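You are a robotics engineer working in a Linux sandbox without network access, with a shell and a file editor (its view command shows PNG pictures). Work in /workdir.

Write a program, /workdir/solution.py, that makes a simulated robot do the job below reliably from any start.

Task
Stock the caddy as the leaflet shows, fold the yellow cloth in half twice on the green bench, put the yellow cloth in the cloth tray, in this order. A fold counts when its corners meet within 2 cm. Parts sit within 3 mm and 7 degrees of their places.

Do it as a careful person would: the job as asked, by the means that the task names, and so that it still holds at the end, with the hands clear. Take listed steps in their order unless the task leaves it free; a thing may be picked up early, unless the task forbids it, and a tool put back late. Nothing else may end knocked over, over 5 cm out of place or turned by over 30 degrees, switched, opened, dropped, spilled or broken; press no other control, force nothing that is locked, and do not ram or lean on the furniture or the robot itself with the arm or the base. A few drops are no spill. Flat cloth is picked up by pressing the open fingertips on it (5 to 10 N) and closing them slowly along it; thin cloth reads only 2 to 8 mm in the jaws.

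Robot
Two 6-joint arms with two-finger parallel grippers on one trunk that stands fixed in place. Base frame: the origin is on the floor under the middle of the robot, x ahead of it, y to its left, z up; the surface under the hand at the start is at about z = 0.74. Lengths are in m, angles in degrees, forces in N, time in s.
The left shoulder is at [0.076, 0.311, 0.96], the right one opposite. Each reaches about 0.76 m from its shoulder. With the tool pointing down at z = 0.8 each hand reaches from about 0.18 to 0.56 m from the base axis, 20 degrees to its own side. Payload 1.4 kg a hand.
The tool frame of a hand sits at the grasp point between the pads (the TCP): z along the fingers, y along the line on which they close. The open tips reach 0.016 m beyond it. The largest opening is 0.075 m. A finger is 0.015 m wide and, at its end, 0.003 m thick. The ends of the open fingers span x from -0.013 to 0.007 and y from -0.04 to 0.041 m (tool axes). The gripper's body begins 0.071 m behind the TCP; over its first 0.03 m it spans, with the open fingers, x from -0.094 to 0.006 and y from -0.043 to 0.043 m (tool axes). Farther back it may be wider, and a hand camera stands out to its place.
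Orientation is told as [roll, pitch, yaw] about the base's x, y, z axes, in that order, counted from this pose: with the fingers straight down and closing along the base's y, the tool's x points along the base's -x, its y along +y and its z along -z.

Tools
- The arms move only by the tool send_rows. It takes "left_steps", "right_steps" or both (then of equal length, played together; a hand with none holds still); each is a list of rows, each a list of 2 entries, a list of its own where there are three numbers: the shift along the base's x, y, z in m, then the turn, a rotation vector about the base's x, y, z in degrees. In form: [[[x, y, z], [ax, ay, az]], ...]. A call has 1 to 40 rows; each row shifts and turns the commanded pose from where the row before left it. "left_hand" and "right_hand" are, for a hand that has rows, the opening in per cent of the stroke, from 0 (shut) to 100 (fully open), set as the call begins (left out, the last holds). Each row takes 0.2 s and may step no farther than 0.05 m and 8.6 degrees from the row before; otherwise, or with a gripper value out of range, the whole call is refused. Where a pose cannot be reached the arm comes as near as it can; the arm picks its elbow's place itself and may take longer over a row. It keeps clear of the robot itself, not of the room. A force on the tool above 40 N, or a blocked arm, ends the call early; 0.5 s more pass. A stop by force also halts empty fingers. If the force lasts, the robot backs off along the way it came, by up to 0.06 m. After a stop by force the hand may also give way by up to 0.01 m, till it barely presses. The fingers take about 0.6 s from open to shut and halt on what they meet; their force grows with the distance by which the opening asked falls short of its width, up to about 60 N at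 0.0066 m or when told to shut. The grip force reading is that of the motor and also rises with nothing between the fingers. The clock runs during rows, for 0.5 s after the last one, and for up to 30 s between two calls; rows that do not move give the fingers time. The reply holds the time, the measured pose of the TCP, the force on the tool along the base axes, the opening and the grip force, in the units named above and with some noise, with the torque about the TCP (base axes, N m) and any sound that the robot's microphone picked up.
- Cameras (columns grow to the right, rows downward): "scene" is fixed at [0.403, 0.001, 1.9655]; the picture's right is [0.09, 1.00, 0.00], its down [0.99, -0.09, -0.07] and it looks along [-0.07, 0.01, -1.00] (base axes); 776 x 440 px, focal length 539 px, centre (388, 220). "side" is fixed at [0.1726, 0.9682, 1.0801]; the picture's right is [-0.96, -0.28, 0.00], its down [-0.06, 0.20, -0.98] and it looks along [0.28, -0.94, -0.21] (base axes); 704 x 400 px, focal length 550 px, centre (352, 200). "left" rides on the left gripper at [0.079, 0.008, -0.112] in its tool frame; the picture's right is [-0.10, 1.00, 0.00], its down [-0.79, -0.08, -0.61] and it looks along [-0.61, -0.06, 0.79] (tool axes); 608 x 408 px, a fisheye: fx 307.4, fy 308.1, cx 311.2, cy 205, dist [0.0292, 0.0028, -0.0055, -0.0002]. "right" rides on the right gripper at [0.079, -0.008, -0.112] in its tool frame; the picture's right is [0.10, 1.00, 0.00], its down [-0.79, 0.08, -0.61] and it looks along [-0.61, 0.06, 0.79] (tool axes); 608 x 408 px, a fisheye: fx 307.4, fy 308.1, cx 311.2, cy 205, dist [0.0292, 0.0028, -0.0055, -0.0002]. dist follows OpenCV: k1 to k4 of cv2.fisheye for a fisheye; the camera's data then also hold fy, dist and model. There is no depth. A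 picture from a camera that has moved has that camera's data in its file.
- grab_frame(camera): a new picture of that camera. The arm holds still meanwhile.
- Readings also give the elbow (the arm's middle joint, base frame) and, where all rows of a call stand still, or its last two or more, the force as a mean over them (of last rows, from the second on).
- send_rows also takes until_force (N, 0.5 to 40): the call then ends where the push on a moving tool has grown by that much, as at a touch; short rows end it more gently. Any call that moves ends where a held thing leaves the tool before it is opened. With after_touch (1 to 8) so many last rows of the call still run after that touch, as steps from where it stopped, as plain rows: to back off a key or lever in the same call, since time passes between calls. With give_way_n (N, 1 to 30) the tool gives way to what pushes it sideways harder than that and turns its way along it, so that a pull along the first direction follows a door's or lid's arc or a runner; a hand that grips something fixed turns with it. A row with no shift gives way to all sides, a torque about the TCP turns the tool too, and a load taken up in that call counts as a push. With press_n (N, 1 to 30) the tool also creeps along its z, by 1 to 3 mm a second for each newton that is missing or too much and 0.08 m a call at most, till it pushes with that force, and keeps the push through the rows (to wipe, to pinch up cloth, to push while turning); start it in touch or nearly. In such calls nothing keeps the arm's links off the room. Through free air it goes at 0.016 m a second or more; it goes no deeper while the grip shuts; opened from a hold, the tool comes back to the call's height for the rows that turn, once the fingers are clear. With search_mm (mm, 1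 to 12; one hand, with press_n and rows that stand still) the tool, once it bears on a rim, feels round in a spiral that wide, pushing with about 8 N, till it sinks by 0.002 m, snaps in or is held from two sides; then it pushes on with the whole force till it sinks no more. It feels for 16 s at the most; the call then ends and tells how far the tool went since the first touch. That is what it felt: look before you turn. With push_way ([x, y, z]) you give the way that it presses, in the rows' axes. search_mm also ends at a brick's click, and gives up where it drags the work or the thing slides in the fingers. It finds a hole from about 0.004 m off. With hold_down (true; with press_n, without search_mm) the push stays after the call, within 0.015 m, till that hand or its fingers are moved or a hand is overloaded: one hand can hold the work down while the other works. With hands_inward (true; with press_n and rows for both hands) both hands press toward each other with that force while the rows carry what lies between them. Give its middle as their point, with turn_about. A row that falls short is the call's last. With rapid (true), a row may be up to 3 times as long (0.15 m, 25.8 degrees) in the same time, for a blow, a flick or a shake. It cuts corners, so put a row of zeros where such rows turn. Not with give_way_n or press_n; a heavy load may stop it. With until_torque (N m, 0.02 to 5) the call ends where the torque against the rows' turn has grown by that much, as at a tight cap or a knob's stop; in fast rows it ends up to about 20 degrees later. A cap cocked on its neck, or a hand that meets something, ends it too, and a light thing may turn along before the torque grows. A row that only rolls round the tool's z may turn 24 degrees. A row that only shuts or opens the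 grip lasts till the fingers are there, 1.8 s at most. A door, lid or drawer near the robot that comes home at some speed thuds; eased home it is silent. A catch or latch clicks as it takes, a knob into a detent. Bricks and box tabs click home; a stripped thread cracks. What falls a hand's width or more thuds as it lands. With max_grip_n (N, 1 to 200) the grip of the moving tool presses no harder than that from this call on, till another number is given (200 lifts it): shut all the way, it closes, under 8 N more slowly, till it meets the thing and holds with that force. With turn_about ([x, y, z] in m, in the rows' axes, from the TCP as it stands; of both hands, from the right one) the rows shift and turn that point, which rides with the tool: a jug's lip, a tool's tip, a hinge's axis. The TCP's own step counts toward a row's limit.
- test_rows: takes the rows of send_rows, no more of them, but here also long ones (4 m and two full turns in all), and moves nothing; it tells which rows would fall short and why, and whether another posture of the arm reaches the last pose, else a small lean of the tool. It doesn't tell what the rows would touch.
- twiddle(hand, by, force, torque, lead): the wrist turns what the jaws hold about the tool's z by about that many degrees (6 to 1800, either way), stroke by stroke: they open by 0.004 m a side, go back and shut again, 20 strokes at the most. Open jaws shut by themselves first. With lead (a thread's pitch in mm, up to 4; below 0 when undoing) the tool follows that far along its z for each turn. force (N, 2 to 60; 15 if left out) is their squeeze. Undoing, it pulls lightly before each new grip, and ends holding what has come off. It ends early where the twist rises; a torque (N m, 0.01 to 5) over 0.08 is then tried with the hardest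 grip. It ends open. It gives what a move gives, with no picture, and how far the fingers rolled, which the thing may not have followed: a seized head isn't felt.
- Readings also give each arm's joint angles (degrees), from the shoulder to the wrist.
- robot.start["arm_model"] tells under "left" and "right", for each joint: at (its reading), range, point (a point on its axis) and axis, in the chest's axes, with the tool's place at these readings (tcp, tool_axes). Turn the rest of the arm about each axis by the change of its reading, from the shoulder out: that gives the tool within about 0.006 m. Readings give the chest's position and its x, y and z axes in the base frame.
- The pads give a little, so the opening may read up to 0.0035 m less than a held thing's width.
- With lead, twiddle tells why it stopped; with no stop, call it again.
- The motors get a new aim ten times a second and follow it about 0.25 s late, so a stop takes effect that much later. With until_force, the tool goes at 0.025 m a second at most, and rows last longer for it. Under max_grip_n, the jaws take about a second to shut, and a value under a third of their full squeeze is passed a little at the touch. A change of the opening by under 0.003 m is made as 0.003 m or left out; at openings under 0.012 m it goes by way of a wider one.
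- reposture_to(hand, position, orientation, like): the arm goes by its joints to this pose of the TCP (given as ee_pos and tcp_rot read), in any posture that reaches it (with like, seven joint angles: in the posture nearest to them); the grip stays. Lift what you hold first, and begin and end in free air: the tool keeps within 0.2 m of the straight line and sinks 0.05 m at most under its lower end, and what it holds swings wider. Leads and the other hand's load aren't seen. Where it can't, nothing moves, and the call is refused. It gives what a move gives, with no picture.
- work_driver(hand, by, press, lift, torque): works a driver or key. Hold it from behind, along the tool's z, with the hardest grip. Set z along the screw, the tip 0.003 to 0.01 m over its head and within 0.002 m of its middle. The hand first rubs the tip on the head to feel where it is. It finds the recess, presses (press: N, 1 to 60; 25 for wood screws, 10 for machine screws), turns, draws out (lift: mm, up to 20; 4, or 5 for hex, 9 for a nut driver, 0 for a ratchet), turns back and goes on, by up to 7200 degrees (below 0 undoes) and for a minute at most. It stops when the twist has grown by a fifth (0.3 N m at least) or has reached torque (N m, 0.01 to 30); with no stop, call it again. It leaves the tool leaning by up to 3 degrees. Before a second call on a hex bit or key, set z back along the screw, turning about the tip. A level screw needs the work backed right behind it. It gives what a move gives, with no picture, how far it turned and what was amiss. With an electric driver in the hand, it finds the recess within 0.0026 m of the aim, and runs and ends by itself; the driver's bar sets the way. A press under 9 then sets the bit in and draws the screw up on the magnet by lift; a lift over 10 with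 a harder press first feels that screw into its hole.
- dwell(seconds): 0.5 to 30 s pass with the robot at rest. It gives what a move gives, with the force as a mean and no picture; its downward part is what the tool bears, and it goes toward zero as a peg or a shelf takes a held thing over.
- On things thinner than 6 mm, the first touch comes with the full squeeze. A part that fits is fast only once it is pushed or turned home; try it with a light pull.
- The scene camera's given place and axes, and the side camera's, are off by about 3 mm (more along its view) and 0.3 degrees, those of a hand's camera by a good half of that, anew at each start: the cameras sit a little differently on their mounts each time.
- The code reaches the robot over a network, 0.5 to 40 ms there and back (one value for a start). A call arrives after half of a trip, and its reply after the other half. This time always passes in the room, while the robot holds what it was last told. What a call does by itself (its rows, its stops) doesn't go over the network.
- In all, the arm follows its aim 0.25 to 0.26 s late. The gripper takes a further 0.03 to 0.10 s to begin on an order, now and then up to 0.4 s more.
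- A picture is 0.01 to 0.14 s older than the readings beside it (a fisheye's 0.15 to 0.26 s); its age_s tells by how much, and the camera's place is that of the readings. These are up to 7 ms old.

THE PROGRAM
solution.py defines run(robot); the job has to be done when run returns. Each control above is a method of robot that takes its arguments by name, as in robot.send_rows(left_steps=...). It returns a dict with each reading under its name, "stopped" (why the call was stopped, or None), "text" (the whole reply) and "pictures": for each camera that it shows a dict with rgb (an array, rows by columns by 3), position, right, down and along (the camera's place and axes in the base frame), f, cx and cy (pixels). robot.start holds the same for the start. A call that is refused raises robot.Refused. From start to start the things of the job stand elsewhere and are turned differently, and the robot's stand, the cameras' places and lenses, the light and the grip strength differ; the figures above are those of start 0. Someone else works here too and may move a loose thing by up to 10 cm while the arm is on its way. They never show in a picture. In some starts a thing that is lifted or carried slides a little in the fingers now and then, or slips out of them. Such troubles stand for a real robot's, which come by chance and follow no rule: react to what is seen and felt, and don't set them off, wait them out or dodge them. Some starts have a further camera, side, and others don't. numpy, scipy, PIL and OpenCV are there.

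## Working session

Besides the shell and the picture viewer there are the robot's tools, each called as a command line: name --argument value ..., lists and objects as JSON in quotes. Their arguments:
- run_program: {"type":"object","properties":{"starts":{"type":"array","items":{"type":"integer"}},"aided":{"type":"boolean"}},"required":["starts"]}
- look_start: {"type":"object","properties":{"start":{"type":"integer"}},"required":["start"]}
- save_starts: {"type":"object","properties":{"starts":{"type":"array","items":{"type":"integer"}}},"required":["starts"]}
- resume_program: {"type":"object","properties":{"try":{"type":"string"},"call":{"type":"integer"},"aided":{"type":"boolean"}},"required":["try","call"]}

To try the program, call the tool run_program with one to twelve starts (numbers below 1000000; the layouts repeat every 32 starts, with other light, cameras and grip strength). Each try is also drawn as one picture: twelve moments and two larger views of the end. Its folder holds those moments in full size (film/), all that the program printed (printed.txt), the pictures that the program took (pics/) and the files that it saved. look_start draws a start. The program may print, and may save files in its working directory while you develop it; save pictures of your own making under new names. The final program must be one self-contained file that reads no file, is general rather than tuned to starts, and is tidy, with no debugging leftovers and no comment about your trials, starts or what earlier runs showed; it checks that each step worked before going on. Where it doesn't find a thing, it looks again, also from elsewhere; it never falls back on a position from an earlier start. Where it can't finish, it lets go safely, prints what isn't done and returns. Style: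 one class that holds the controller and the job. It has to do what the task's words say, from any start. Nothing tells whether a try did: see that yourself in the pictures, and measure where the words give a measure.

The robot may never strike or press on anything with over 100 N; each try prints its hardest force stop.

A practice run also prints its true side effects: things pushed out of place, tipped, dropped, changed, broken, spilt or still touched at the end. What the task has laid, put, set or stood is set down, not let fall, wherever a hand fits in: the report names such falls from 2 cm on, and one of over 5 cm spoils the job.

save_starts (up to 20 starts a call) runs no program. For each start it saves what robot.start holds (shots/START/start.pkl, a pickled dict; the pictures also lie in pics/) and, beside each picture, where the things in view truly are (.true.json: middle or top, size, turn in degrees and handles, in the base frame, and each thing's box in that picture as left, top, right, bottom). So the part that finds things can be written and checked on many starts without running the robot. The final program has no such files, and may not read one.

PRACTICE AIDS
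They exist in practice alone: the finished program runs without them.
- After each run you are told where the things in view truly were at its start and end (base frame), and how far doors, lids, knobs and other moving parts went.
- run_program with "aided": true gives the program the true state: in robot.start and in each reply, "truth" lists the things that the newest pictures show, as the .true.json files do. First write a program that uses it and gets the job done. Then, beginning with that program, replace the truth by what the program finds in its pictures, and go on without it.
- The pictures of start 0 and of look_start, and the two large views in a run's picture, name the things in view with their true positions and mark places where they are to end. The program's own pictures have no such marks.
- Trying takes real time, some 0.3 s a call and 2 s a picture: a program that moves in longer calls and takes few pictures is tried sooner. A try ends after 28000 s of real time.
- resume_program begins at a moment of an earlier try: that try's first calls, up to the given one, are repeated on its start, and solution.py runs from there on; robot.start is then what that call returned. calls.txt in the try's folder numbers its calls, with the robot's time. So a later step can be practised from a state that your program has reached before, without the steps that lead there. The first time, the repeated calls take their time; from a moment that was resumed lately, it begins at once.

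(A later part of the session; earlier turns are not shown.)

```bash
cd /workdir/src; wc -l *.py; cat build.sh; cat a_geometry.py
```

```text
  406 a_geometry.py
  315 b_vision.py
  352 c_core.py
  275 d_caddy.py
  376 e_cloth.py
 1724 total
#!/bin/bash
cd /workdir/src; cat a_*.py b_*.py $(ls c_*.py d_*.py e_*.py f_*.py 2>/dev/null) > ../dev/main.py
cat ../dev/main.py $(for f in "$@"; do echo ../dev/$f; done) > ../solution.py
"""Stock the caddy, fold the yellow cloth in half twice and lay it in the cloth tray.

The things are found by their colours and located by fitting their edges in the pictures.
One Kalman filter holds their places together with the errors of the arms and cameras, so
every picture also calibrates the arm that took it. Lengths are in m and angles in radians,
except in the tables of shapes, which are in mm.
"""
import itertools
import re
from types import SimpleNamespace as Bag

import cv2
import numpy as np
from numpy.linalg import inv, norm
from scipy.spatial import cKDTree
from scipy.spatial.transform import Rotation

MM = 0.001
DEG = np.pi / 180
TABLE = 0.74
CELL = 4 * MM
UP = np.array([0.0, 0.0, 1.0])
HANDS = ("left", "right")


# ---------------------------------------------------------------- poses

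def rot_x(angle):
    c, s = np.cos(angle), np.sin(angle)
    return np.array([[1, 0, 0], [0, c, -s], [0, s, c]])


def rot_y(angle):
    c, s = np.cos(angle), np.sin(angle)
    return np.array([[c, 0, s], [0, 1, 0], [-s, 0, c]])


def rot_z(angle):
    c, s = np.cos(angle), np.sin(angle)
    return np.array([[c, -s, 0], [s, c, 0], [0, 0, 1]])


def turn(vector):
    return cv2.Rodrigues(np.asarray(vector, float))[0]


def turn_vector(matrix):
    return Rotation.from_matrix(matrix).as_rotvec()


def pose(position=(0, 0, 0), rotation=np.eye(3)):
    frame = np.eye(4)
    frame[:3, :3], frame[:3, 3] = rotation, position
    return frame


def apply(frame, points):
    return np.asarray(points) @ frame[:3, :3].T + frame[:3, 3]


def shifted(frame, shift):
    return pose(shift) @ frame


def nudge(twist):
    return pose(twist[:3], turn(twist[3:]))


def difference(start, end):
    """The twist, in the axes of start, that nudges start onto end."""
    step = inv(start) @ end
    return np.r_[step[:3, 3], turn_vector(step[:3, :3])]


def blend(start, end, share):
    return start @ nudge(share * difference(start, end))


def unit(vector):
    return vector / np.maximum(norm(vector, axis=-1, keepdims=True), 1e-9)


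def bearing(vector):
    return np.arctan2(vector[1], vector[0])


def heading_vector(angle):
    return np.array([np.cos(angle), np.sin(angle), 0.0])


def wrap(angle, period=2 * np.pi):
    return (angle + period / 2) % period - period / 2


def lattice(*axes):
    return np.stack(np.meshgrid(*axes, indexing="ij"), -1).reshape(-1, len(axes))


# ---------------------------------------------------------------- the arms

SHOULDER = {"left": np.array([0.06, 0.3, 0.96]), "right": np.array([0.06, -0.3, 0.96])}
SHOULDER_LINK, UPPER_ARM, FOREARM, WRIST_LINK = 0.02, 0.264, (0.245, 0.06), 0.0739
WRIST_TO_TCP = np.array([0.044, 0.0, 0.1663])
FINGERS_DOWN = np.diag([-1.0, 1.0, -1.0])
JOINT_LOW = np.array([-140, -80, -66, -84, -84, -114]) * DEG
JOINT_HIGH = np.array([140, 114, 82, 84, 84, 114]) * DEG
JOINT_LAG = np.array([0.25, 0.65, 0.45, 0.45, 0.35, 0.3]) * DEG
JOINT_STIFFNESS = np.array([80.0, 80.0, 80.0, 10.0, 10.0, 10.0])
STROKE = 0.075
FINGER_TIP = 0.016


def chain(hand, q):
    """The tool's pose, and each joint's axis and a point on it."""
    base = rot_z(q[0])
    pitch = base @ rot_y(q[1] + q[2] + q[3])
    shoulder = SHOULDER[hand] + SHOULDER_LINK * base[:, 0]
    elbow = shoulder + UPPER_ARM * (base @ rot_y(q[1]))[:, 2]
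    knuckle = elbow + base @ rot_y(q[1] + q[2]) @ (FOREARM[0], 0, FOREARM[1])
    wrist = knuckle + WRIST_LINK * pitch[:, 0]
    rotation = pitch @ rot_z(q[4]) @ rot_x(q[5]) @ rot_y(np.pi / 2)
    axes = [UP, base[:, 1], base[:, 1], base[:, 1], pitch[:, 2], rotation[:, 2]]
    points = [SHOULDER[hand], shoulder, elbow, knuckle, wrist, wrist]
    return pose(wrist + rotation @ WRIST_TO_TCP, rotation), np.array(axes), np.array(points)


def forward(hand, q):
    return chain(hand, q)[0]


def levers(hand, q, point):
    """How a point that rides with the tool moves with each joint, one row a joint."""
    tool, axes, points = chain(hand, q)
    return np.cross(axes, apply(tool, point) - points)


def inverse(hand, tool):
    """The joint angles for a pose; out of reach, those of a pose near it with a joint at its limit."""
    wrist = apply(tool, -WRIST_TO_TCP) - SHOULDER[hand]
    azimuth = bearing(wrist)
    r = rot_z(-azimuth) @ tool[:3, :3] @ rot_y(-np.pi / 2)
    pitch = np.arctan2(-r[2, 0], r[0, 0])
    out = norm(wrist[:2]) - SHOULDER_LINK - WRIST_LINK * np.cos(pitch)
    up = wrist[2] + WRIST_LINK * np.sin(pitch)
    fore, crook = np.hypot(*FOREARM), np.arctan2(*FOREARM)
    bend = np.arccos(np.clip((out ** 2 + up ** 2 - UPPER_ARM ** 2 - fore ** 2) / (2 * UPPER_ARM * fore), -1, 1))
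    elbow = np.clip(bend - crook, JOINT_LOW[2], JOINT_HIGH[2])
    shoulder = np.arctan2(out, up) - np.arctan2(fore * np.sin(elbow + crook), UPPER_ARM + fore * np.cos(elbow + crook))
    return np.clip([azimuth, shoulder, elbow, wrap(pitch - shoulder - elbow), np.arcsin(np.clip(r[1, 0], -1, 1)),
                    np.arctan2(-r[1, 2], r[1, 1])], JOINT_LOW, JOINT_HIGH)


def joint_margin(q):
    return min((q - JOINT_LOW).min(), (JOINT_HIGH - q).min())


def leaning(heading, tilt):
    """The tool's axes with the fingers leaning from straight down toward a heading."""
    return rot_z(heading) @ rot_y(-tilt) @ FINGERS_DOWN


def read_tool(reply, hand):
    angles = Rotation.from_euler("xyz", reply[hand + "_tcp_rot"], degrees=True)
    return pose(reply[hand + "_ee_pos"], angles.as_matrix() @ FINGERS_DOWN)


def row_between(start, end):
    return np.array([end[:3, 3] - start[:3, 3], turn_vector(end[:3, :3] @ start[:3, :3].T) / DEG])


def straight(hand, start, end, count=None):
    """Joint angles along the straight way between two poses."""
    count = count or int(norm(end[:3, 3] - start[:3, 3]) / 0.03) + 1
    return [inverse(hand, blend(start, end, k / count)) for k in range(1, count + 1)]


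# The gripper in its tool frame, in mm: a finger as (z, back edge, thickness), the rest as boxes.
FINGER = np.array([[-66, -97, 25], [-55, -97, 25], [-45, -78, 23], [-30, -52, 17], [-10, -35, 9], [16, -13, 3]])
FINGER_FRONT = 7
HAND_BOXES = np.array([[[-97, -50, -108], [7, 50, -64]],
                       [[-80, -36, -215], [-8, 36, -108]],
                       [[7, -19, -135], [91, 19, -100]]])
HAND_CAMERA = np.array([0.079, 0.0, -0.112])


def hand_distance(points, opening):
    """Distance from the gripper of points given in its tool frame."""
    points = points / MM
    x, y, z = points[..., 0], abs(points[..., 1]) - opening / MM / 2, points[..., 2]
    back, thickness = (np.interp(z, FINGER[:, 0], FINGER[:, k]) for k in (1, 2))
    gaps = [np.stack([np.maximum(0.75 * (back - x), x - FINGER_FRONT), np.maximum(-y, y - thickness),
                      np.maximum(FINGER[0, 0] - z, z - FINGER[-1, 0])], -1)]
    gaps += [np.maximum(low - points, points - high) for low, high in HAND_BOXES]
    gaps = np.array(gaps)
    return (norm(np.maximum(gaps, 0), axis=-1) + np.minimum(gaps.max(-1), 0)).min(0) * MM


def body_margin(hand, tool):
    """How far the hand's camera and fingers stay outside the zone round the robot's own body."""
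    margins = []
    for point, keep_off in ((apply(tool, HAND_CAMERA), 0.0), (tool[:3, 3], -0.02)):
        margins += [max(point[0] - 0.195, point[2] - 0.935) - keep_off,
                    norm(point[:2] - SHOULDER[hand][:2]) - 0.115, norm(point[:2]) - 0.17]
    return min(margins)


def hand_hulls(opening):
    """Corners of convex pieces that together cover the gripper, in its tool frame."""
    hulls = [lattice(*box.T) for box in HAND_BOXES]
    for side, k in itertools.product((-1, 1), range(len(FINGER) - 1)):
        hulls.append(np.array([[x, side * (opening / MM / 2 + y), z] for z, back, thickness in FINGER[k:k + 2]
                               for x in (back, FINGER_FRONT) for y in (0, thickness)]))
    return [hull * MM for hull in hulls]


SHUT_HAND, OPEN_HAND = (np.concatenate(hand_hulls(opening)) for opening in (0, STROKE))


def hand_corners(opening):
    return SHUT_HAND + opening / STROKE * (OPEN_HAND - SHUT_HAND)


def hands_apart(first, second):
    """The gap between two grippers at these poses."""
    return min(hand_distance(apply(inv(a) @ b, SHUT_HAND), 0).min() for a, b in ((first, second), (second, first)))


def strain_of(hand, tool, opening, obstacles):
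    """How awkward a pose of a hand is; infinite if it is out of reach or too tight."""
    heights = apply(tool, hand_corners(opening))[:, 2] - TABLE
    if heights.min() < 2 * MM or body_margin(hand, tool) < 0:
        return np.inf
    q = inverse(hand, tool)
    margin = min(joint_margin(q), joint_margin(inverse(hand, shifted(tool, 0.04 * UP))))
    if margin < 1.5 * DEG:
        return np.inf
    near = obstacles[norm(obstacles - tool[:3, 3], axis=1) < 0.2]
    room = min(hand_distance(apply(inv(tool), near), opening).min(initial=1), heights[:8 * len(HAND_BOXES)].min())
    if room < MM:
        return np.inf
    sight = np.linspace(apply(tool, HAND_CAMERA), tool[:3, 3] - 0.03 * UP, 12)[:-2]
    blocked = norm(near[:, None] - sight, axis=2).min(initial=1) < 12 * MM
    return (10 * MM / room) ** 2 + (8 * DEG / margin) ** 2 + blocked + norm(q[4:]) ** 2 / 2


def arm_hulls(hand, q, opening):
    """Corners of convex pieces that together cover an arm, in the base frame."""
    tool, _, joints = chain(hand, q)
    cube = lattice(*[(-0.04, 0.04)] * 3) @ rot_z(q[0]).T
    return ([apply(tool, hull) for hull in hand_hulls(opening)]
            + [np.r_[start + cube, end + cube] for start, end in zip(joints[1:4], joints[2:5])])


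# ---------------------------------------------------------------- the things

def solid(profile, at=(0, 0), half=None, bore=None, marks=None):
    """An upright solid from its (radius, height) profile: round, or a box grown by the radius.

    marks lists the profile's corners that show as lines even where they are not on the outline.
    """
    return Bag(profile=np.array(profile) * MM, at=np.array(at) * MM, marks=marks,
               half=None if half is None else np.array(half) * MM, bore=None if bore is None else bore * MM)


def distance(shape, points):
    """Roughly the signed distance of points from a shape, which is a list of solids."""
    nearest = np.full(points.shape[:-1], np.inf)
    for part in shape:
        x, y, z = points[..., 0] - part.at[0], points[..., 1] - part.at[1], points[..., 2]
        r = np.hypot(x, y) if part.half is None else np.maximum(abs(x) - part.half[0], abs(y) - part.half[1])
        side = r - np.interp(z, part.profile[:, 1], part.profile[:, 0])
        if part.bore is not None:
            side = np.maximum(side, part.bore - r)
        ends = np.maximum(part.profile[0, 1] - z, z - part.profile[-1, 1])
        nearest = np.minimum(nearest, np.maximum(side, ends))
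    return nearest


def midpoints(start, end, step):
    count = max(1, round(norm(end - start) / step))
    return start + (np.arange(count)[:, None] + 0.5) / count * (end - start)


def loop(part, radius, height, step):
    """Points round a solid at one height, and the level directions that point out of it."""
    if part.half is None:
        count = max(4, round(2 * np.pi * radius / step))
        angles = 2 * np.pi * np.arange(count) / count
        out = np.c_[np.cos(angles), np.sin(angles)]
        points = radius * out
    else:
        corners = np.array([[1, 1], [-1, 1], [-1, -1], [1, -1]]) * (part.half + radius)
        sides = [midpoints(corners[k - 1], corners[k], step) for k in range(4)]
        out = np.repeat([[1, 0], [0, 1], [-1, 0], [0, -1]], [len(side) for side in sides], 0)
        points = np.concatenate(sides)
    return np.c_[points + part.at, np.full(len(points), height)], np.c_[out, np.zeros(len(out))]


def skin(shape, step):
    """Evenly spread points on a shape's outside, and their normals."""
    points, normals = [], []
    for part in shape:
        inner = part.bore if part.bore is not None else 0.0 if part.half is None else -part.half.min()
        outline = np.r_[part.profile, [[inner, part.profile[-1, 1]]]]
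        for start, end in zip(outline, outline[1:]):
            outward, upward = unit(end - start)[::-1] * (1, -1)
            for radius, height in midpoints(start, end, step):
                ring, out = loop(part, radius, height, step)
                points.append(ring)
                normals.append(outward * out + upward * UP)
    points, normals = np.concatenate(points), np.concatenate(normals)
    bare = distance(shape, points + 0.5 * MM * normals) > 0
    return points[bare], normals[bare]


def edges(shape, eye, step):
    """Points on the creases, marks and outlines of a shape as seen from eye, and their directions."""
    points, directions = [], []

    def add_line(start, end):
        points.append(midpoints(start, end, step))
        directions.append(np.tile(unit(end - start), (len(points[-1]), 1)))

    for part in shape:
        low, high = part.profile[0, 1], part.profile[-1, 1]
        toward = eye[:2] - part.at
        slopes = np.diff(np.r_[[[0, low]], part.profile, [[0, high]]], axis=0)
        bores = [] if part.bore is None else [(part.bore, low), (part.bore, high)]
        for k, (radius, height) in enumerate([*part.profile, *bores]):
            ring, out = loop(part, radius, height, step)
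            if part.marks is not None and k not in part.marks:
                before, after = (rise * (out[:, :2] @ toward - radius) - run * (eye[2] - height)
                                 for run, rise in slopes[k:k + 2])
                ring, out = ring[before * after < 0], out[before * after < 0]
            points.append(ring)
            directions.append(np.cross(UP, out))
        for (r0, z0), (r1, z1) in zip(part.profile, part.profile[1:]):
            if part.half is not None:
                for sign in lattice((-1, 1), (-1, 1)):
                    add_line(np.r_[part.at + sign * (part.half + r0), z0], np.r_[part.at + sign * (part.half + r1), z1])
            elif z1 - z0 > MM:
                cosine = (r0 + (r1 - r0) * (eye[2] - z0) / (z1 - z0)) / max(norm(toward), 1e-9)
                for side in (-1, 1) if abs(cosine) < 1 else ():
                    out = heading_vector(bearing(toward) + side * np.arccos(cosine))
                    add_line(np.r_[part.at, z0] + r0 * out, np.r_[part.at, z1] + r1 * out)
    return np.concatenate(points), np.concatenate(directions)


def hidden(points, eye, bodies):
    """Which points lie behind any of the bodies, each a (kind, pose), as seen from eye."""
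    rays = unit(eye - points)
    steps = np.r_[np.arange(1.2, 40, 1.2), np.arange(40, 200, 3)] * MM
    covered = np.zeros(len(points), bool)
    for kind, frame in bodies:
        offset = apply(frame, kind.middle) - points
        passing = norm(offset - rays * np.maximum((offset * rays).sum(1, keepdims=True), 0), axis=1)
        near = np.flatnonzero((passing < kind.reach) & ~covered)
        probes = apply(inv(frame), points[near, None] + steps[:, None] * rays[near, None])
        covered[near] = (distance(kind.shape, probes.astype(np.float32)) < -0.25 * MM).any(1)
    return covered


def kind_of(shape, paint, step=5 * MM, squeeze=25, **more):
    """A kind of thing. paint lists (colour, lowest, highest) bands of its surface, the telling one first."""
    points, normals = skin(shape, step)
    low, high = points.min(0), points.max(0)
    bands = [(colour, (points[:, 2] >= start * MM) & (points[:, 2] <= end * MM)) for colour, start, end in paint]
    return Bag(shape=shape, points=points, normals=normals, bands=bands, middle=(low + high) / 2,
               reach=norm(high - low) / 2 + step, height=high[2], round=shape[0].half is None,
               half=np.maximum(high, -low)[:2], squeeze=squeeze, **more)


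FLOOR, RIM, WALL = 10.5, 33.5, 3
ITEMS = {
    "tissue pack": kind_of(
        [solid([(0, 0), (0, 70)], half=(9.9, 25.9))],
        [("blue", 0, 71)], socket=(60, 30), holds=(54, 60, 66)),
    "dropper bottle": kind_of(
        [solid([(14.2, 0), (15.8, 2), (15.8, 25), (15.8, 50.5), (8.3, 63.5)], marks=(2, 3)),
         solid([(9.6, 63.5), (9.6, 77.5)], marks=(0,)), solid([(4.9, 77.5), (4.9, 95)], marks=())],
        [("brown", 51, 63), ("murky", 0, 24), ("label", 26, 49), ("black", 64, 96)], socket=(0, 30), holds=(47, 52)),
    "air blower": kind_of(
        [solid([(18.5, 0), (21.3, 2.7), (21.3, 50.7), (18.7, 62.8), (7.8, 74.6)], marks=()),
         solid([(5.4, 74.6), (1.7, 115)], marks=(0,))],
        [("red", 0, 73)], squeeze=10, socket=(-66, 30), holds=(49, 54)),
    "finger cot jar": kind_of(
        [solid([(18.8, 0), (18.8, 49)], marks=()), solid([(19.8, 49), (19.8, 60)])],
        [("orange", 50, 61), ("label", 0, 48)], socket=(60, -34.3), holds=(50, 56)),
    "swab tube": kind_of(
        [solid([(10.8, 0), (10.8, 63)], marks=()), solid([(11.8, 63), (11.8, 78)])],
        [("green", 64, 79), ("label", 38, 60)], step=4 * MM, socket=(0, -34.3), holds=(67, 73)),
    "inspection torch": kind_of(
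        [solid([(8.7, 0), (8.7, 53.6)], marks=()), solid([(10.5, 53.6), (10.5, 70)])],
        [("purple", 0, 52), ("white", 69.5, 71)], step=4 * MM, socket=(-66, -34.3), holds=(58, 65)),
}
LEAFLET_STEPS = (("tissue pack", "dropper bottle", "air blower"), ("finger cot jar", "swab tube", "inspection torch"))
BORES = {"dropper bottle": 17.3, "air blower": 22.7, "finger cot jar": 20.2, "swab tube": 12.2, "inspection torch": 10.1}
CADDY = kind_of(
    [solid([(0, 0), (0, FLOOR)], half=(97.8, 63.6)),
     solid([(WALL, FLOOR), (WALL, RIM)], ITEMS["tissue pack"].socket, half=(11.2, 27.2), bore=0),
     *(solid([(bore + WALL, FLOOR), (bore + WALL, RIM)], ITEMS[name].socket, bore=bore) for name, bore in BORES.items())],
    [("grey", 0, 40)], step=9 * MM)
TRAY = kind_of(
    [solid([(0, 0), (0, 4)], half=(104, 104), marks=()), solid([(5, 0), (5, 22)], half=(104, 104), bore=0)],
    [("white", 0, 30)], step=16 * MM)
KINDS = {"caddy": CADDY, "tray": TRAY, **ITEMS}
```

```bash
cd /workdir/src; cat c_core.py
```

```text
# ---------------------------------------------------------------- the job

# Standard deviations of an arm's errors: joint offsets, play, sag for each m of lever,
# what wanders with the posture, and the twist of the camera on its mount.
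ARM_DOUBT = np.array([[1.6 * DEG] * 6, [0.15 * DEG] * 5 + [0.4 * DEG], [0.01 * DEG] + [2.5 * DEG] * 2 + [6 * DEG] * 3,
                      [0.2 * DEG] * 6, [1.5 * MM] * 3 + [0.2 * DEG] * 3])
USUAL_PLAY = np.array([0.25, 0.1, 0.15, 0.15, 0.2, 0.3]) * DEG
SCENE_DOUBT = np.array([3 * MM, 3 * MM, 6 * MM] + [0.3 * DEG] * 3)
HAND_WEIGHT_AT = np.array([-0.035, 0.0, -0.1])
SHEET = 0.296
TIP = np.array([0.006, 0.0, FINGER_TIP])
SIDE = {"left": 1, "right": -1}
WORK_PLACE = np.array([0.42, -0.04])
# By the number of folds made: how high the cloth's corners stand in mm, and where in its frame the hands press to slide it.
CORNER_HEIGHTS = ((2, 2, 2, 2), (10, 10, 4, 4), (14, 14, 9, 9))
PRESS_SPOTS = (((-0.08, 0.11, 0), (-0.08, -0.11, 0)), ((-0.105, 0.03, 0), (0.105, -0.025, 0)))
P = dict(w=(0.046, 0.046, 0.036), f=(10, 12, 10), g=(5, 5, 25), firm=(200, 200, 200), pull=(3.5, 3.5), stretch=(0.008, 0.006),
         low=0.008, hang=0.16, trail=0.17, drag=(0, 0), roll=(45, 45),
         inset=((0.014, 0.014), (0.014, 0.014)), tilts=(((15, 22, 30, 38),) * 2, ((35,), (35,))), ways=((1,), (1,)), slide=6, rel=0.025,
         diag=True, scoop=(55, 48), lean=7, deep=0.022, roll3=(35, 25, 15), low3=0.012)
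STILL = [[0.0] * 3] * 2
# Grasps as (the fingers' tilt against the item's axis in degrees, how far the TCP stays off that axis in mm).
UPRIGHT_GRASPS = [(tilt, 0) for tilt in (10, 0, 16, 22, 28, 32, 36, 40, 44, 48, 54)]
LYING_GRASPS = [(tilt, back) for back in (2, 6, 10, 14) for tilt in (58, 64, -50, -56, 90, -90)]


class Job:
    """Moves the arms, keeps track of the things, and does the steps of the job.

    A step that goes wrong raises RuntimeError; the loop round it looks again and tries anew.
    """

    def __init__(self, robot):
        self.robot = robot
        sizes = {"scene": 6, **dict.fromkeys(HANDS, ARM_DOUBT.size), **dict.fromkeys(KINDS, 6), "cloth": 12}
        ends = np.cumsum(list(sizes.values()))
        self.slot = {name: slice(end - size, end) for (name, size), end in zip(sizes.items(), ends)}
        self.errors = np.zeros(ends[-1])
        self.doubt = np.diag(np.r_[SCENE_DOUBT, ARM_DOUBT.ravel(), ARM_DOUBT.ravel(), np.zeros(6 * len(KINDS) + 12)] ** 2)
        pictures = robot.start["pictures"]
        self.scene_pose = camera_pose(pictures["scene"])
        self.tone = dict.fromkeys(("scene", *HANDS), np.array([-0.2, -0.18, 4.6], np.float32))
        self.arms, self.things, self.leaflet, self.view, self.overview = {}, {}, None, None, None
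        self.cloth, self.cloth_yaw, self.folds, self.closed_end = None, 0.0, 0, 1
        for hand in HANDS:
            tool = read_tool(robot.start, hand)
            q = inverse(hand, tool)
            self.arms[hand] = Bag(q=q, aim=tool, way=np.zeros(6), slack=np.zeros(6), opening=STROKE,
                                  mount=inv(tool) @ camera_pose(pictures[hand]))
            self.errors[self.slot[hand]].reshape(5, 6)[1] = USUAL_PLAY
            self.note_joints(hand, q)

    # ---- where things are

    def link_error(self, hand, errors, slack, lever):
        offset, play, sag, wander, _ = errors[self.slot[hand]].reshape(5, 6)
        return offset - play * slack + sag * lever + wander

    def joints(self, hand, errors=None):
        """The true joint angles of an arm."""
        arm = self.arms[hand]
        return arm.q + self.link_error(hand, self.errors if errors is None else errors, arm.slack, arm.lever)

    def frame(self, name, errors=None):
        """The true pose of a hand's tool or of a thing; None is the base."""
        errors = self.errors if errors is None else errors
        if name is None:
            return np.eye(4)
        if name in HANDS:
            return forward(name, self.joints(name, errors))
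        thing = self.things[name]
        return self.frame(thing.parent, errors) @ thing.local @ nudge(errors[self.slot[name]])

    def eye(self, camera, errors=None):
        errors = self.errors if errors is None else errors
        mounted = self.scene_pose if camera == "scene" else self.frame(camera, errors) @ self.arms[camera].mount
        return mounted @ nudge(errors[self.slot[camera]][-6:])

    def sensitivity(self, function, *names):
        """How the pose that function makes of the errors twists with each one that bears on the names."""
        columns, names = set(), list(names)
        for name in filter(None, names):
            columns.update(range(len(self.errors))[self.slot[name]])
            names += [self.things[name].parent] if name in self.things else []
        now, matrix = function(self.errors), np.zeros((6, len(self.errors)))
        for column in columns:
            step = inv(now) @ function(self.errors + 1e-6 * (np.arange(len(self.errors)) == column))
            matrix[:, column] = step[[0, 1, 2, 2, 0, 1], [3, 3, 3, 1, 2, 0]] / 1e-6
        return matrix

    def enter(self, name, parent, frame, doubt):
        """Starts afresh on a thing that is at about this pose."""
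        slot = self.slot[name]
        self.things[name] = Bag(parent=parent, local=inv(self.frame(parent)) @ frame)
        self.errors[slot] = self.doubt[slot] = self.doubt[:, slot] = 0
        self.doubt[slot, slot] = doubt

    def attach(self, name, parent):
        """From now on the thing rides with a hand or the caddy, or with None stands on the bench."""
        def local(errors):
            return inv(self.frame(parent, errors)) @ self.frame(name, errors)

        change = np.eye(len(self.errors))
        change[self.slot[name]] = self.sensitivity(local, name, parent)
        self.things[name] = Bag(parent=parent, local=local(self.errors))
        self.errors[self.slot[name]] = 0
        self.doubt = change @ self.doubt @ change.T

    def loosen(self, name, doubt):
        self.doubt[self.slot[name], self.slot[name]] += doubt

    def bodies(self, *but):
        return [(KINDS[name], self.frame(name)) for name in self.things if name not in but]

    def children(self, parent):
        return [name for name, thing in self.things.items() if thing.parent == parent]

    # ---- looking

    def measure(self, camera, name, extra=None):
        """Fits a thing to the newest picture and, if that convinces, learns from it.

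        extra is further doubt about the thing's pose, which is kept only if the fit convinces.
        """
        def relative(errors):
            return inv(self.eye(camera, errors)) @ self.frame(name, errors)

        kind, view, frame = KINDS[name], self.view, self.frame(name)
        view.pose = self.eye(camera)
        sight = apply(inv(frame), view.pose[:3, 3]) - kind.middle
        if norm(project(view, apply(frame, kind.middle)) - view.centre) > 420 or camera in HANDS and norm(sight) > 0.42:
            return None
        extra = np.zeros((6, 6)) if extra is None else extra
        matrix = self.sensitivity(relative, camera, name)
        blur = 0.3 * norm(sight) / view.focal[0]
        flaw = np.diag([blur ** 2] * 3 + [(blur / kind.reach) ** 2] * 3)
        flaw[:3, :3] += np.outer(sight, sight) * (blur / kind.reach) ** 2 * 4
        prior = matrix @ self.doubt @ matrix.T + extra + flaw
        fit = register(view, kind, frame, prior, self.bodies(name))
        if convincing(fit) and fit.surprise < 6:
            self.loosen(name, extra)
            gain = self.doubt @ matrix.T @ inv(prior)
            linear = relative(self.errors) @ nudge(fit.twist)
            self.errors += gain @ fit.twist
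            self.errors += gain @ (difference(relative(self.errors), linear) - flaw @ inv(prior) @ fit.twist)
            self.doubt -= gain @ (prior - fit.covariance) @ gain.T
            self.doubt = (self.doubt + self.doubt.T) / 2
            view.seen[name], view.pose = fit, self.eye(camera)
        return fit

    def take_picture(self, camera):
        picture = self.robot.grab_frame(camera=camera)["pictures"][camera]
        if camera in HANDS:
            self.note_joints(camera, inverse(camera, camera_pose(picture) @ inv(self.arms[camera].mount)))
        view = self.view = view_of(picture, self.tone[camera])
        self.tone[camera], view.pose, view.seen, view.camera = view.tone, self.eye(camera), {}, camera
        hulls = [self.leaflet] if camera == "scene" and self.leaflet is not None else []
        for hand, arm in self.arms.items():
            if hand == camera:
                view.shade = 0.8
                own = hand_hulls(arm.gap)
                hulls += [apply(self.frame(hand), hull) for hull in own[:1] + own[len(HAND_BOXES):]]
            else:
                hulls += arm_hulls(hand, self.joints(hand), arm.gap)
        mask_out(view, hulls)

    def look(self, camera):
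        """Takes a picture and measures the known things in it. Gives the names of those seen."""
        self.take_picture(camera)
        for name in KINDS:
            if name in self.things and self.things[name].parent in HANDS:
                self.measure_held(camera, name)
            elif name in self.things and (name != "tray" or camera == "scene"):
                self.measure(camera, name, resting_doubt(self.frame(name), 0.25 * MM, 0.1 * DEG, tipping=0))
        return set(self.view.seen)

    def measure_held(self, camera, name):
        """Measures a thing in the fingers, allowing for ever larger slides until a fit convinces."""
        if camera != self.things[name].parent:
            return
        closing = self.frame(name)[:3, :3].T @ self.frame(camera)[:3, 1]
        grip = apply(inv(self.frame(name)), self.frame(camera)[:3, 3])
        pivoting = np.r_[np.cross(grip, closing), closing]
        for slide, swing in ((0.5 * MM, 0.7 * DEG), (4 * MM, 4 * DEG), (8 * MM, 10 * DEG)):
            extra = np.diag(np.square([0.3 * slide] * 2 + [slide] + [0.2 * swing] * 3))
            self.measure(camera, name, extra + np.outer(pivoting, pivoting) * swing ** 2)
            if name in self.view.seen:
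                return

    def find(self, name, within=None, lying=False, better_than=0.0):
        """Searches the newest picture for a thing on the bench: everywhere, or within a distance of its last place."""
        step = (8 if name in ("caddy", "tray") else 5) * MM
        if within is not None:
            places = apply(self.frame(name), KINDS[name].middle)[:2] + lattice(*[np.arange(-within, within, step)] * 2)
        else:
            places = lattice(np.arange(0.18, 0.82, step), np.arange(-0.78 if name == "tray" else -0.2, 0.75, step))
        if self.leaflet is not None:
            behind = unit(self.leaflet[2] - self.leaflet[0])[:2]
            places = places[(places - self.leaflet[0, :2]) @ behind < -0.01]
        fit = detect(self.view, KINDS[name], places, self.bodies(name, *self.children(name)), lying)
        if fit is None or fit.quality < better_than:
            return False
        yaw = 0 if KINDS[name].round and not lying else 5 * DEG
        self.enter(name, None, fit.pose, resting_doubt(fit.pose, 10 * MM, yaw))
        self.measure(self.view.camera, name)
        return True

    # ---- moving

    def note_joints(self, hand, q, turned_at=None):
        """Takes in a new reading of the motors; turned_at is where each one last set out in its present way."""
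        arm, wander = self.arms[hand], self.slot[hand].start + 18 + np.arange(6)
        play = np.maximum(self.errors[self.slot[hand]][6:12], 0.1 * DEG)
        since, slack = turned_at or (arm.q, arm.slack)
        kept = np.exp(-norm(q - arm.q) / (30 * DEG))
        self.errors[wander] *= kept
        self.doubt[wander] *= kept
        self.doubt[:, wander] *= kept
        self.doubt[wander, wander] += (1 - kept ** 2) * ARM_DOUBT[3] ** 2 + (0.05 * DEG) ** 2
        arm.q, arm.slack = q, np.clip(slack + (q - since) / play, -1, 1)
        arm.lever = -levers(hand, q, HAND_WEIGHT_AT)[:, 2]
        arm.gap = getattr(arm, "gap", STROKE)

    def note_reply(self, reply, turned_at=None):
        for hand, arm in self.arms.items():
            self.note_joints(hand, inverse(hand, read_tool(reply, hand)), (turned_at or {}).get(hand))
            arm.gap, arm.force = reply[hand + "_finger_gap"], np.array(reply[hand + "_ft_force"])

    def take_aim(self, hand):
        """Makes the commanded pose, which is unknown at first and after a stop, the present one."""
        arm = self.arms[hand]
        arm.aim = forward(hand, arm.q)
        angles = Rotation.from_matrix(arm.aim[:3, :3] @ FINGERS_DOWN).as_euler("xyz", degrees=True)
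        try:
            self.note_reply(self.robot.reposture_to(hand=hand, position=arm.aim[:3, 3].tolist(), orientation=angles.tolist()))
        except self.robot.Refused:
            pass

    def send(self, rows, turned_at=None, **options):
        """Plays rows, given for each hand. A call that ends early is a setback."""
        for first in range(0, len(next(iter(rows.values()))), 40):
            reply = self.robot.send_rows(**{hand + "_steps": steps[first:first + 40] for hand, steps in rows.items()},
                                         **options)
            short = np.array(re.findall(r"short by ([\d.]+) m and ([\d.]+) degrees", reply["text"]), float)
            if reply["stopped"] or "out of reach" in reply["text"]:
                self.note_reply(reply)
                for hand in rows:
                    self.take_aim(hand)
                if reply["stopped"] or not short.size or (short > (0.008, 6)).any():
                    raise RuntimeError(reply["stopped"] or "a pose is out of reach")
                return
        self.note_reply(reply, turned_at)

    def follow(self, paths, pace=0.04, push=None, pushing=False, settle=1, **options):
        """Moves the hands together through equally many true joint angles, by at most pace in a row.

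        The commands lead the joints by their friction and play. push gives the force that each
        hand's fingertips are to bear on something at the end or, with pushing, all along.
        """
        aims, turned_at = {}, {}
        for hand, path in paths.items():
            arm, before = self.arms[hand], self.joints(hand)
            since, slack, aims[hand] = arm.q.copy(), arm.slack.copy(), [arm.aim]
            for q in path:
                way = np.clip(arm.way + (q - before) / (0.08 * DEG), -1, 1)
                motors = q - self.link_error(hand, self.errors, way, -levers(hand, q, HAND_WEIGHT_AT)[:, 2])
                turning = (way * arm.way < 0) & (q is not path[0])
                since[turning], slack[turning] = (before - q + motors)[turning], arm.way[turning]
                arm.way, before = way, q
                lead = JOINT_LAG * way
                if push is not None and (pushing or q is path[-1]):
                    lead = lead + levers(hand, q, TIP) @ push[hand] / JOINT_STIFFNESS
                aims[hand].append(forward(hand, motors + lead))
            arm.aim, turned_at[hand] = aims[hand][-1], (since, slack)
        rows = {hand: [] for hand in paths}
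        for k in range(len(next(iter(paths.values())))):
            steps = {hand: row_between(aims[hand][k], aims[hand][k + 1]) for hand in paths}
            count = int(max(max(norm(shift) / pace, norm(spin) / 8) for shift, spin in steps.values())) + 1
            for hand, step in steps.items():
                rows[hand] += [(step / count).tolist()] * count
        self.send({hand: steps + [STILL] * settle for hand, steps in rows.items()}, turned_at, **options)

    def move(self, goals, **options):
        """Moves the hands straight to true poses."""
        count = int(max(norm(goal[:3, 3] - self.frame(hand)[:3, 3]) for hand, goal in goals.items()) / 0.03) + 1
        self.follow({hand: straight(hand, self.frame(hand), goal, count) for hand, goal in goals.items()}, **options)

    def grip(self, openings, force=200, rows=2):
        for hand, opening in openings.items():
            self.arms[hand].opening = min(opening, STROKE)
        self.send({hand: [STILL] * rows for hand in openings}, max_grip_n=force,
                  **{hand + "_hand": 100 * self.arms[hand].opening / STROKE for hand in openings})

    def obstacles(self, *but):
        """Points on everything that stands on the bench."""
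        points = [apply(self.frame(name), KINDS[name].points) for name, thing in self.things.items()
                  if name not in but and thing.parent not in HANDS]
        if self.leaflet is not None:
            points += [midpoints(low, high, 0.02) for low, high in
                       zip(np.linspace(*self.leaflet[:2], 22), np.linspace(*self.leaflet[2:], 22))]
        return np.concatenate(points + [np.zeros((1, 3))])

    def room(self, hand, tool, obstacles):
        """The clearance of a hand, and of what it carries, at a pose."""
        near = obstacles[norm(obstacles - tool[:3, 3], axis=1) < 0.22]
        gaps = [hand_distance(apply(inv(tool), near), self.arms[hand].gap).min(initial=1),
                apply(tool, hand_corners(self.arms[hand].gap))[:, 2].min() - TABLE]
        for name in self.children(hand):
            carried = tool @ inv(self.frame(hand)) @ self.frame(name)
            gaps += [distance(KINDS[name].shape, apply(inv(carried), near)).min(initial=1),
                     apply(carried, KINDS[name].points)[:, 2].min() - TABLE]
        return min(gaps)

    def way_to(self, hand, goal):
        """Joint angles up from here, across as low as is clear of the things, and down to the goal."""
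        start, obstacles, best = self.frame(hand), self.obstacles(), None
        for height in np.arange(min(start[2, 3], goal[2, 3]), 1.06, 0.02):
            ends = [shifted(end, max(height - end[2, 3], 0) * UP) for end in (start, goal)]
            first, last = (inverse(hand, end) for end in ends)
            across = np.linspace(first, last, int(abs(last - first).max() / (5 * DEG)) + 2)
            tools = [forward(hand, q) for q in across]
            spare = min(min(self.room(hand, tool, obstacles) - 0.022, body_margin(hand, tool) + 0.005) for tool in tools)
            if best is None or spare > best[0]:
                rise = straight(hand, start, ends[0]) if height > start[2, 3] else []
                descent = straight(hand, ends[1], goal) if height > goal[2, 3] else []
                best = spare, rise + list(across[1:]) + descent
            if spare > 0:
                break
        return best[1]

    def travel(self, goals):
        """Takes the hands to true poses over everything that stands in between."""
        paths = {hand: self.way_to(hand, goal) for hand, goal in goals.items()}
        count = max(len(path) for path in paths.values())
        self.follow({hand: path + [path[-1].copy() for _ in range(count - len(path))] for hand, path in paths.items()})

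    def park(self, *hands):
        """Draws the hands back beside the shoulders: out of the scene camera's way, yet clear of the wall on the right."""
        headings = {"left": 80 * DEG, "right": -52 * DEG}
        self.travel({hand: pose(SHOULDER[hand] + 0.23 * heading_vector(headings[hand]) + 0.02 * UP,
                                leaning(headings[hand], 10 * DEG)) for hand in hands})

    def peer(self, hand, place, side=0.0):
        """Looks at a place on the bench from above, with the fingers just beyond it and out of the way."""
        toward = place - SHOULDER[hand]
        tilt, short = (np.interp(norm(toward[:2]), (0.42, 0.62), span) for span in ((10 * DEG, 30 * DEG), (0.03, 0.12)))
        heading = bearing(toward) + side
        position = SHOULDER[hand] + np.clip(norm(toward[:2]) - short, 0.25, 0.55) * heading_vector(heading) - 0.04 * UP
        self.travel({hand: pose(position, leaning(heading, tilt))})
        return self.look(hand)
```

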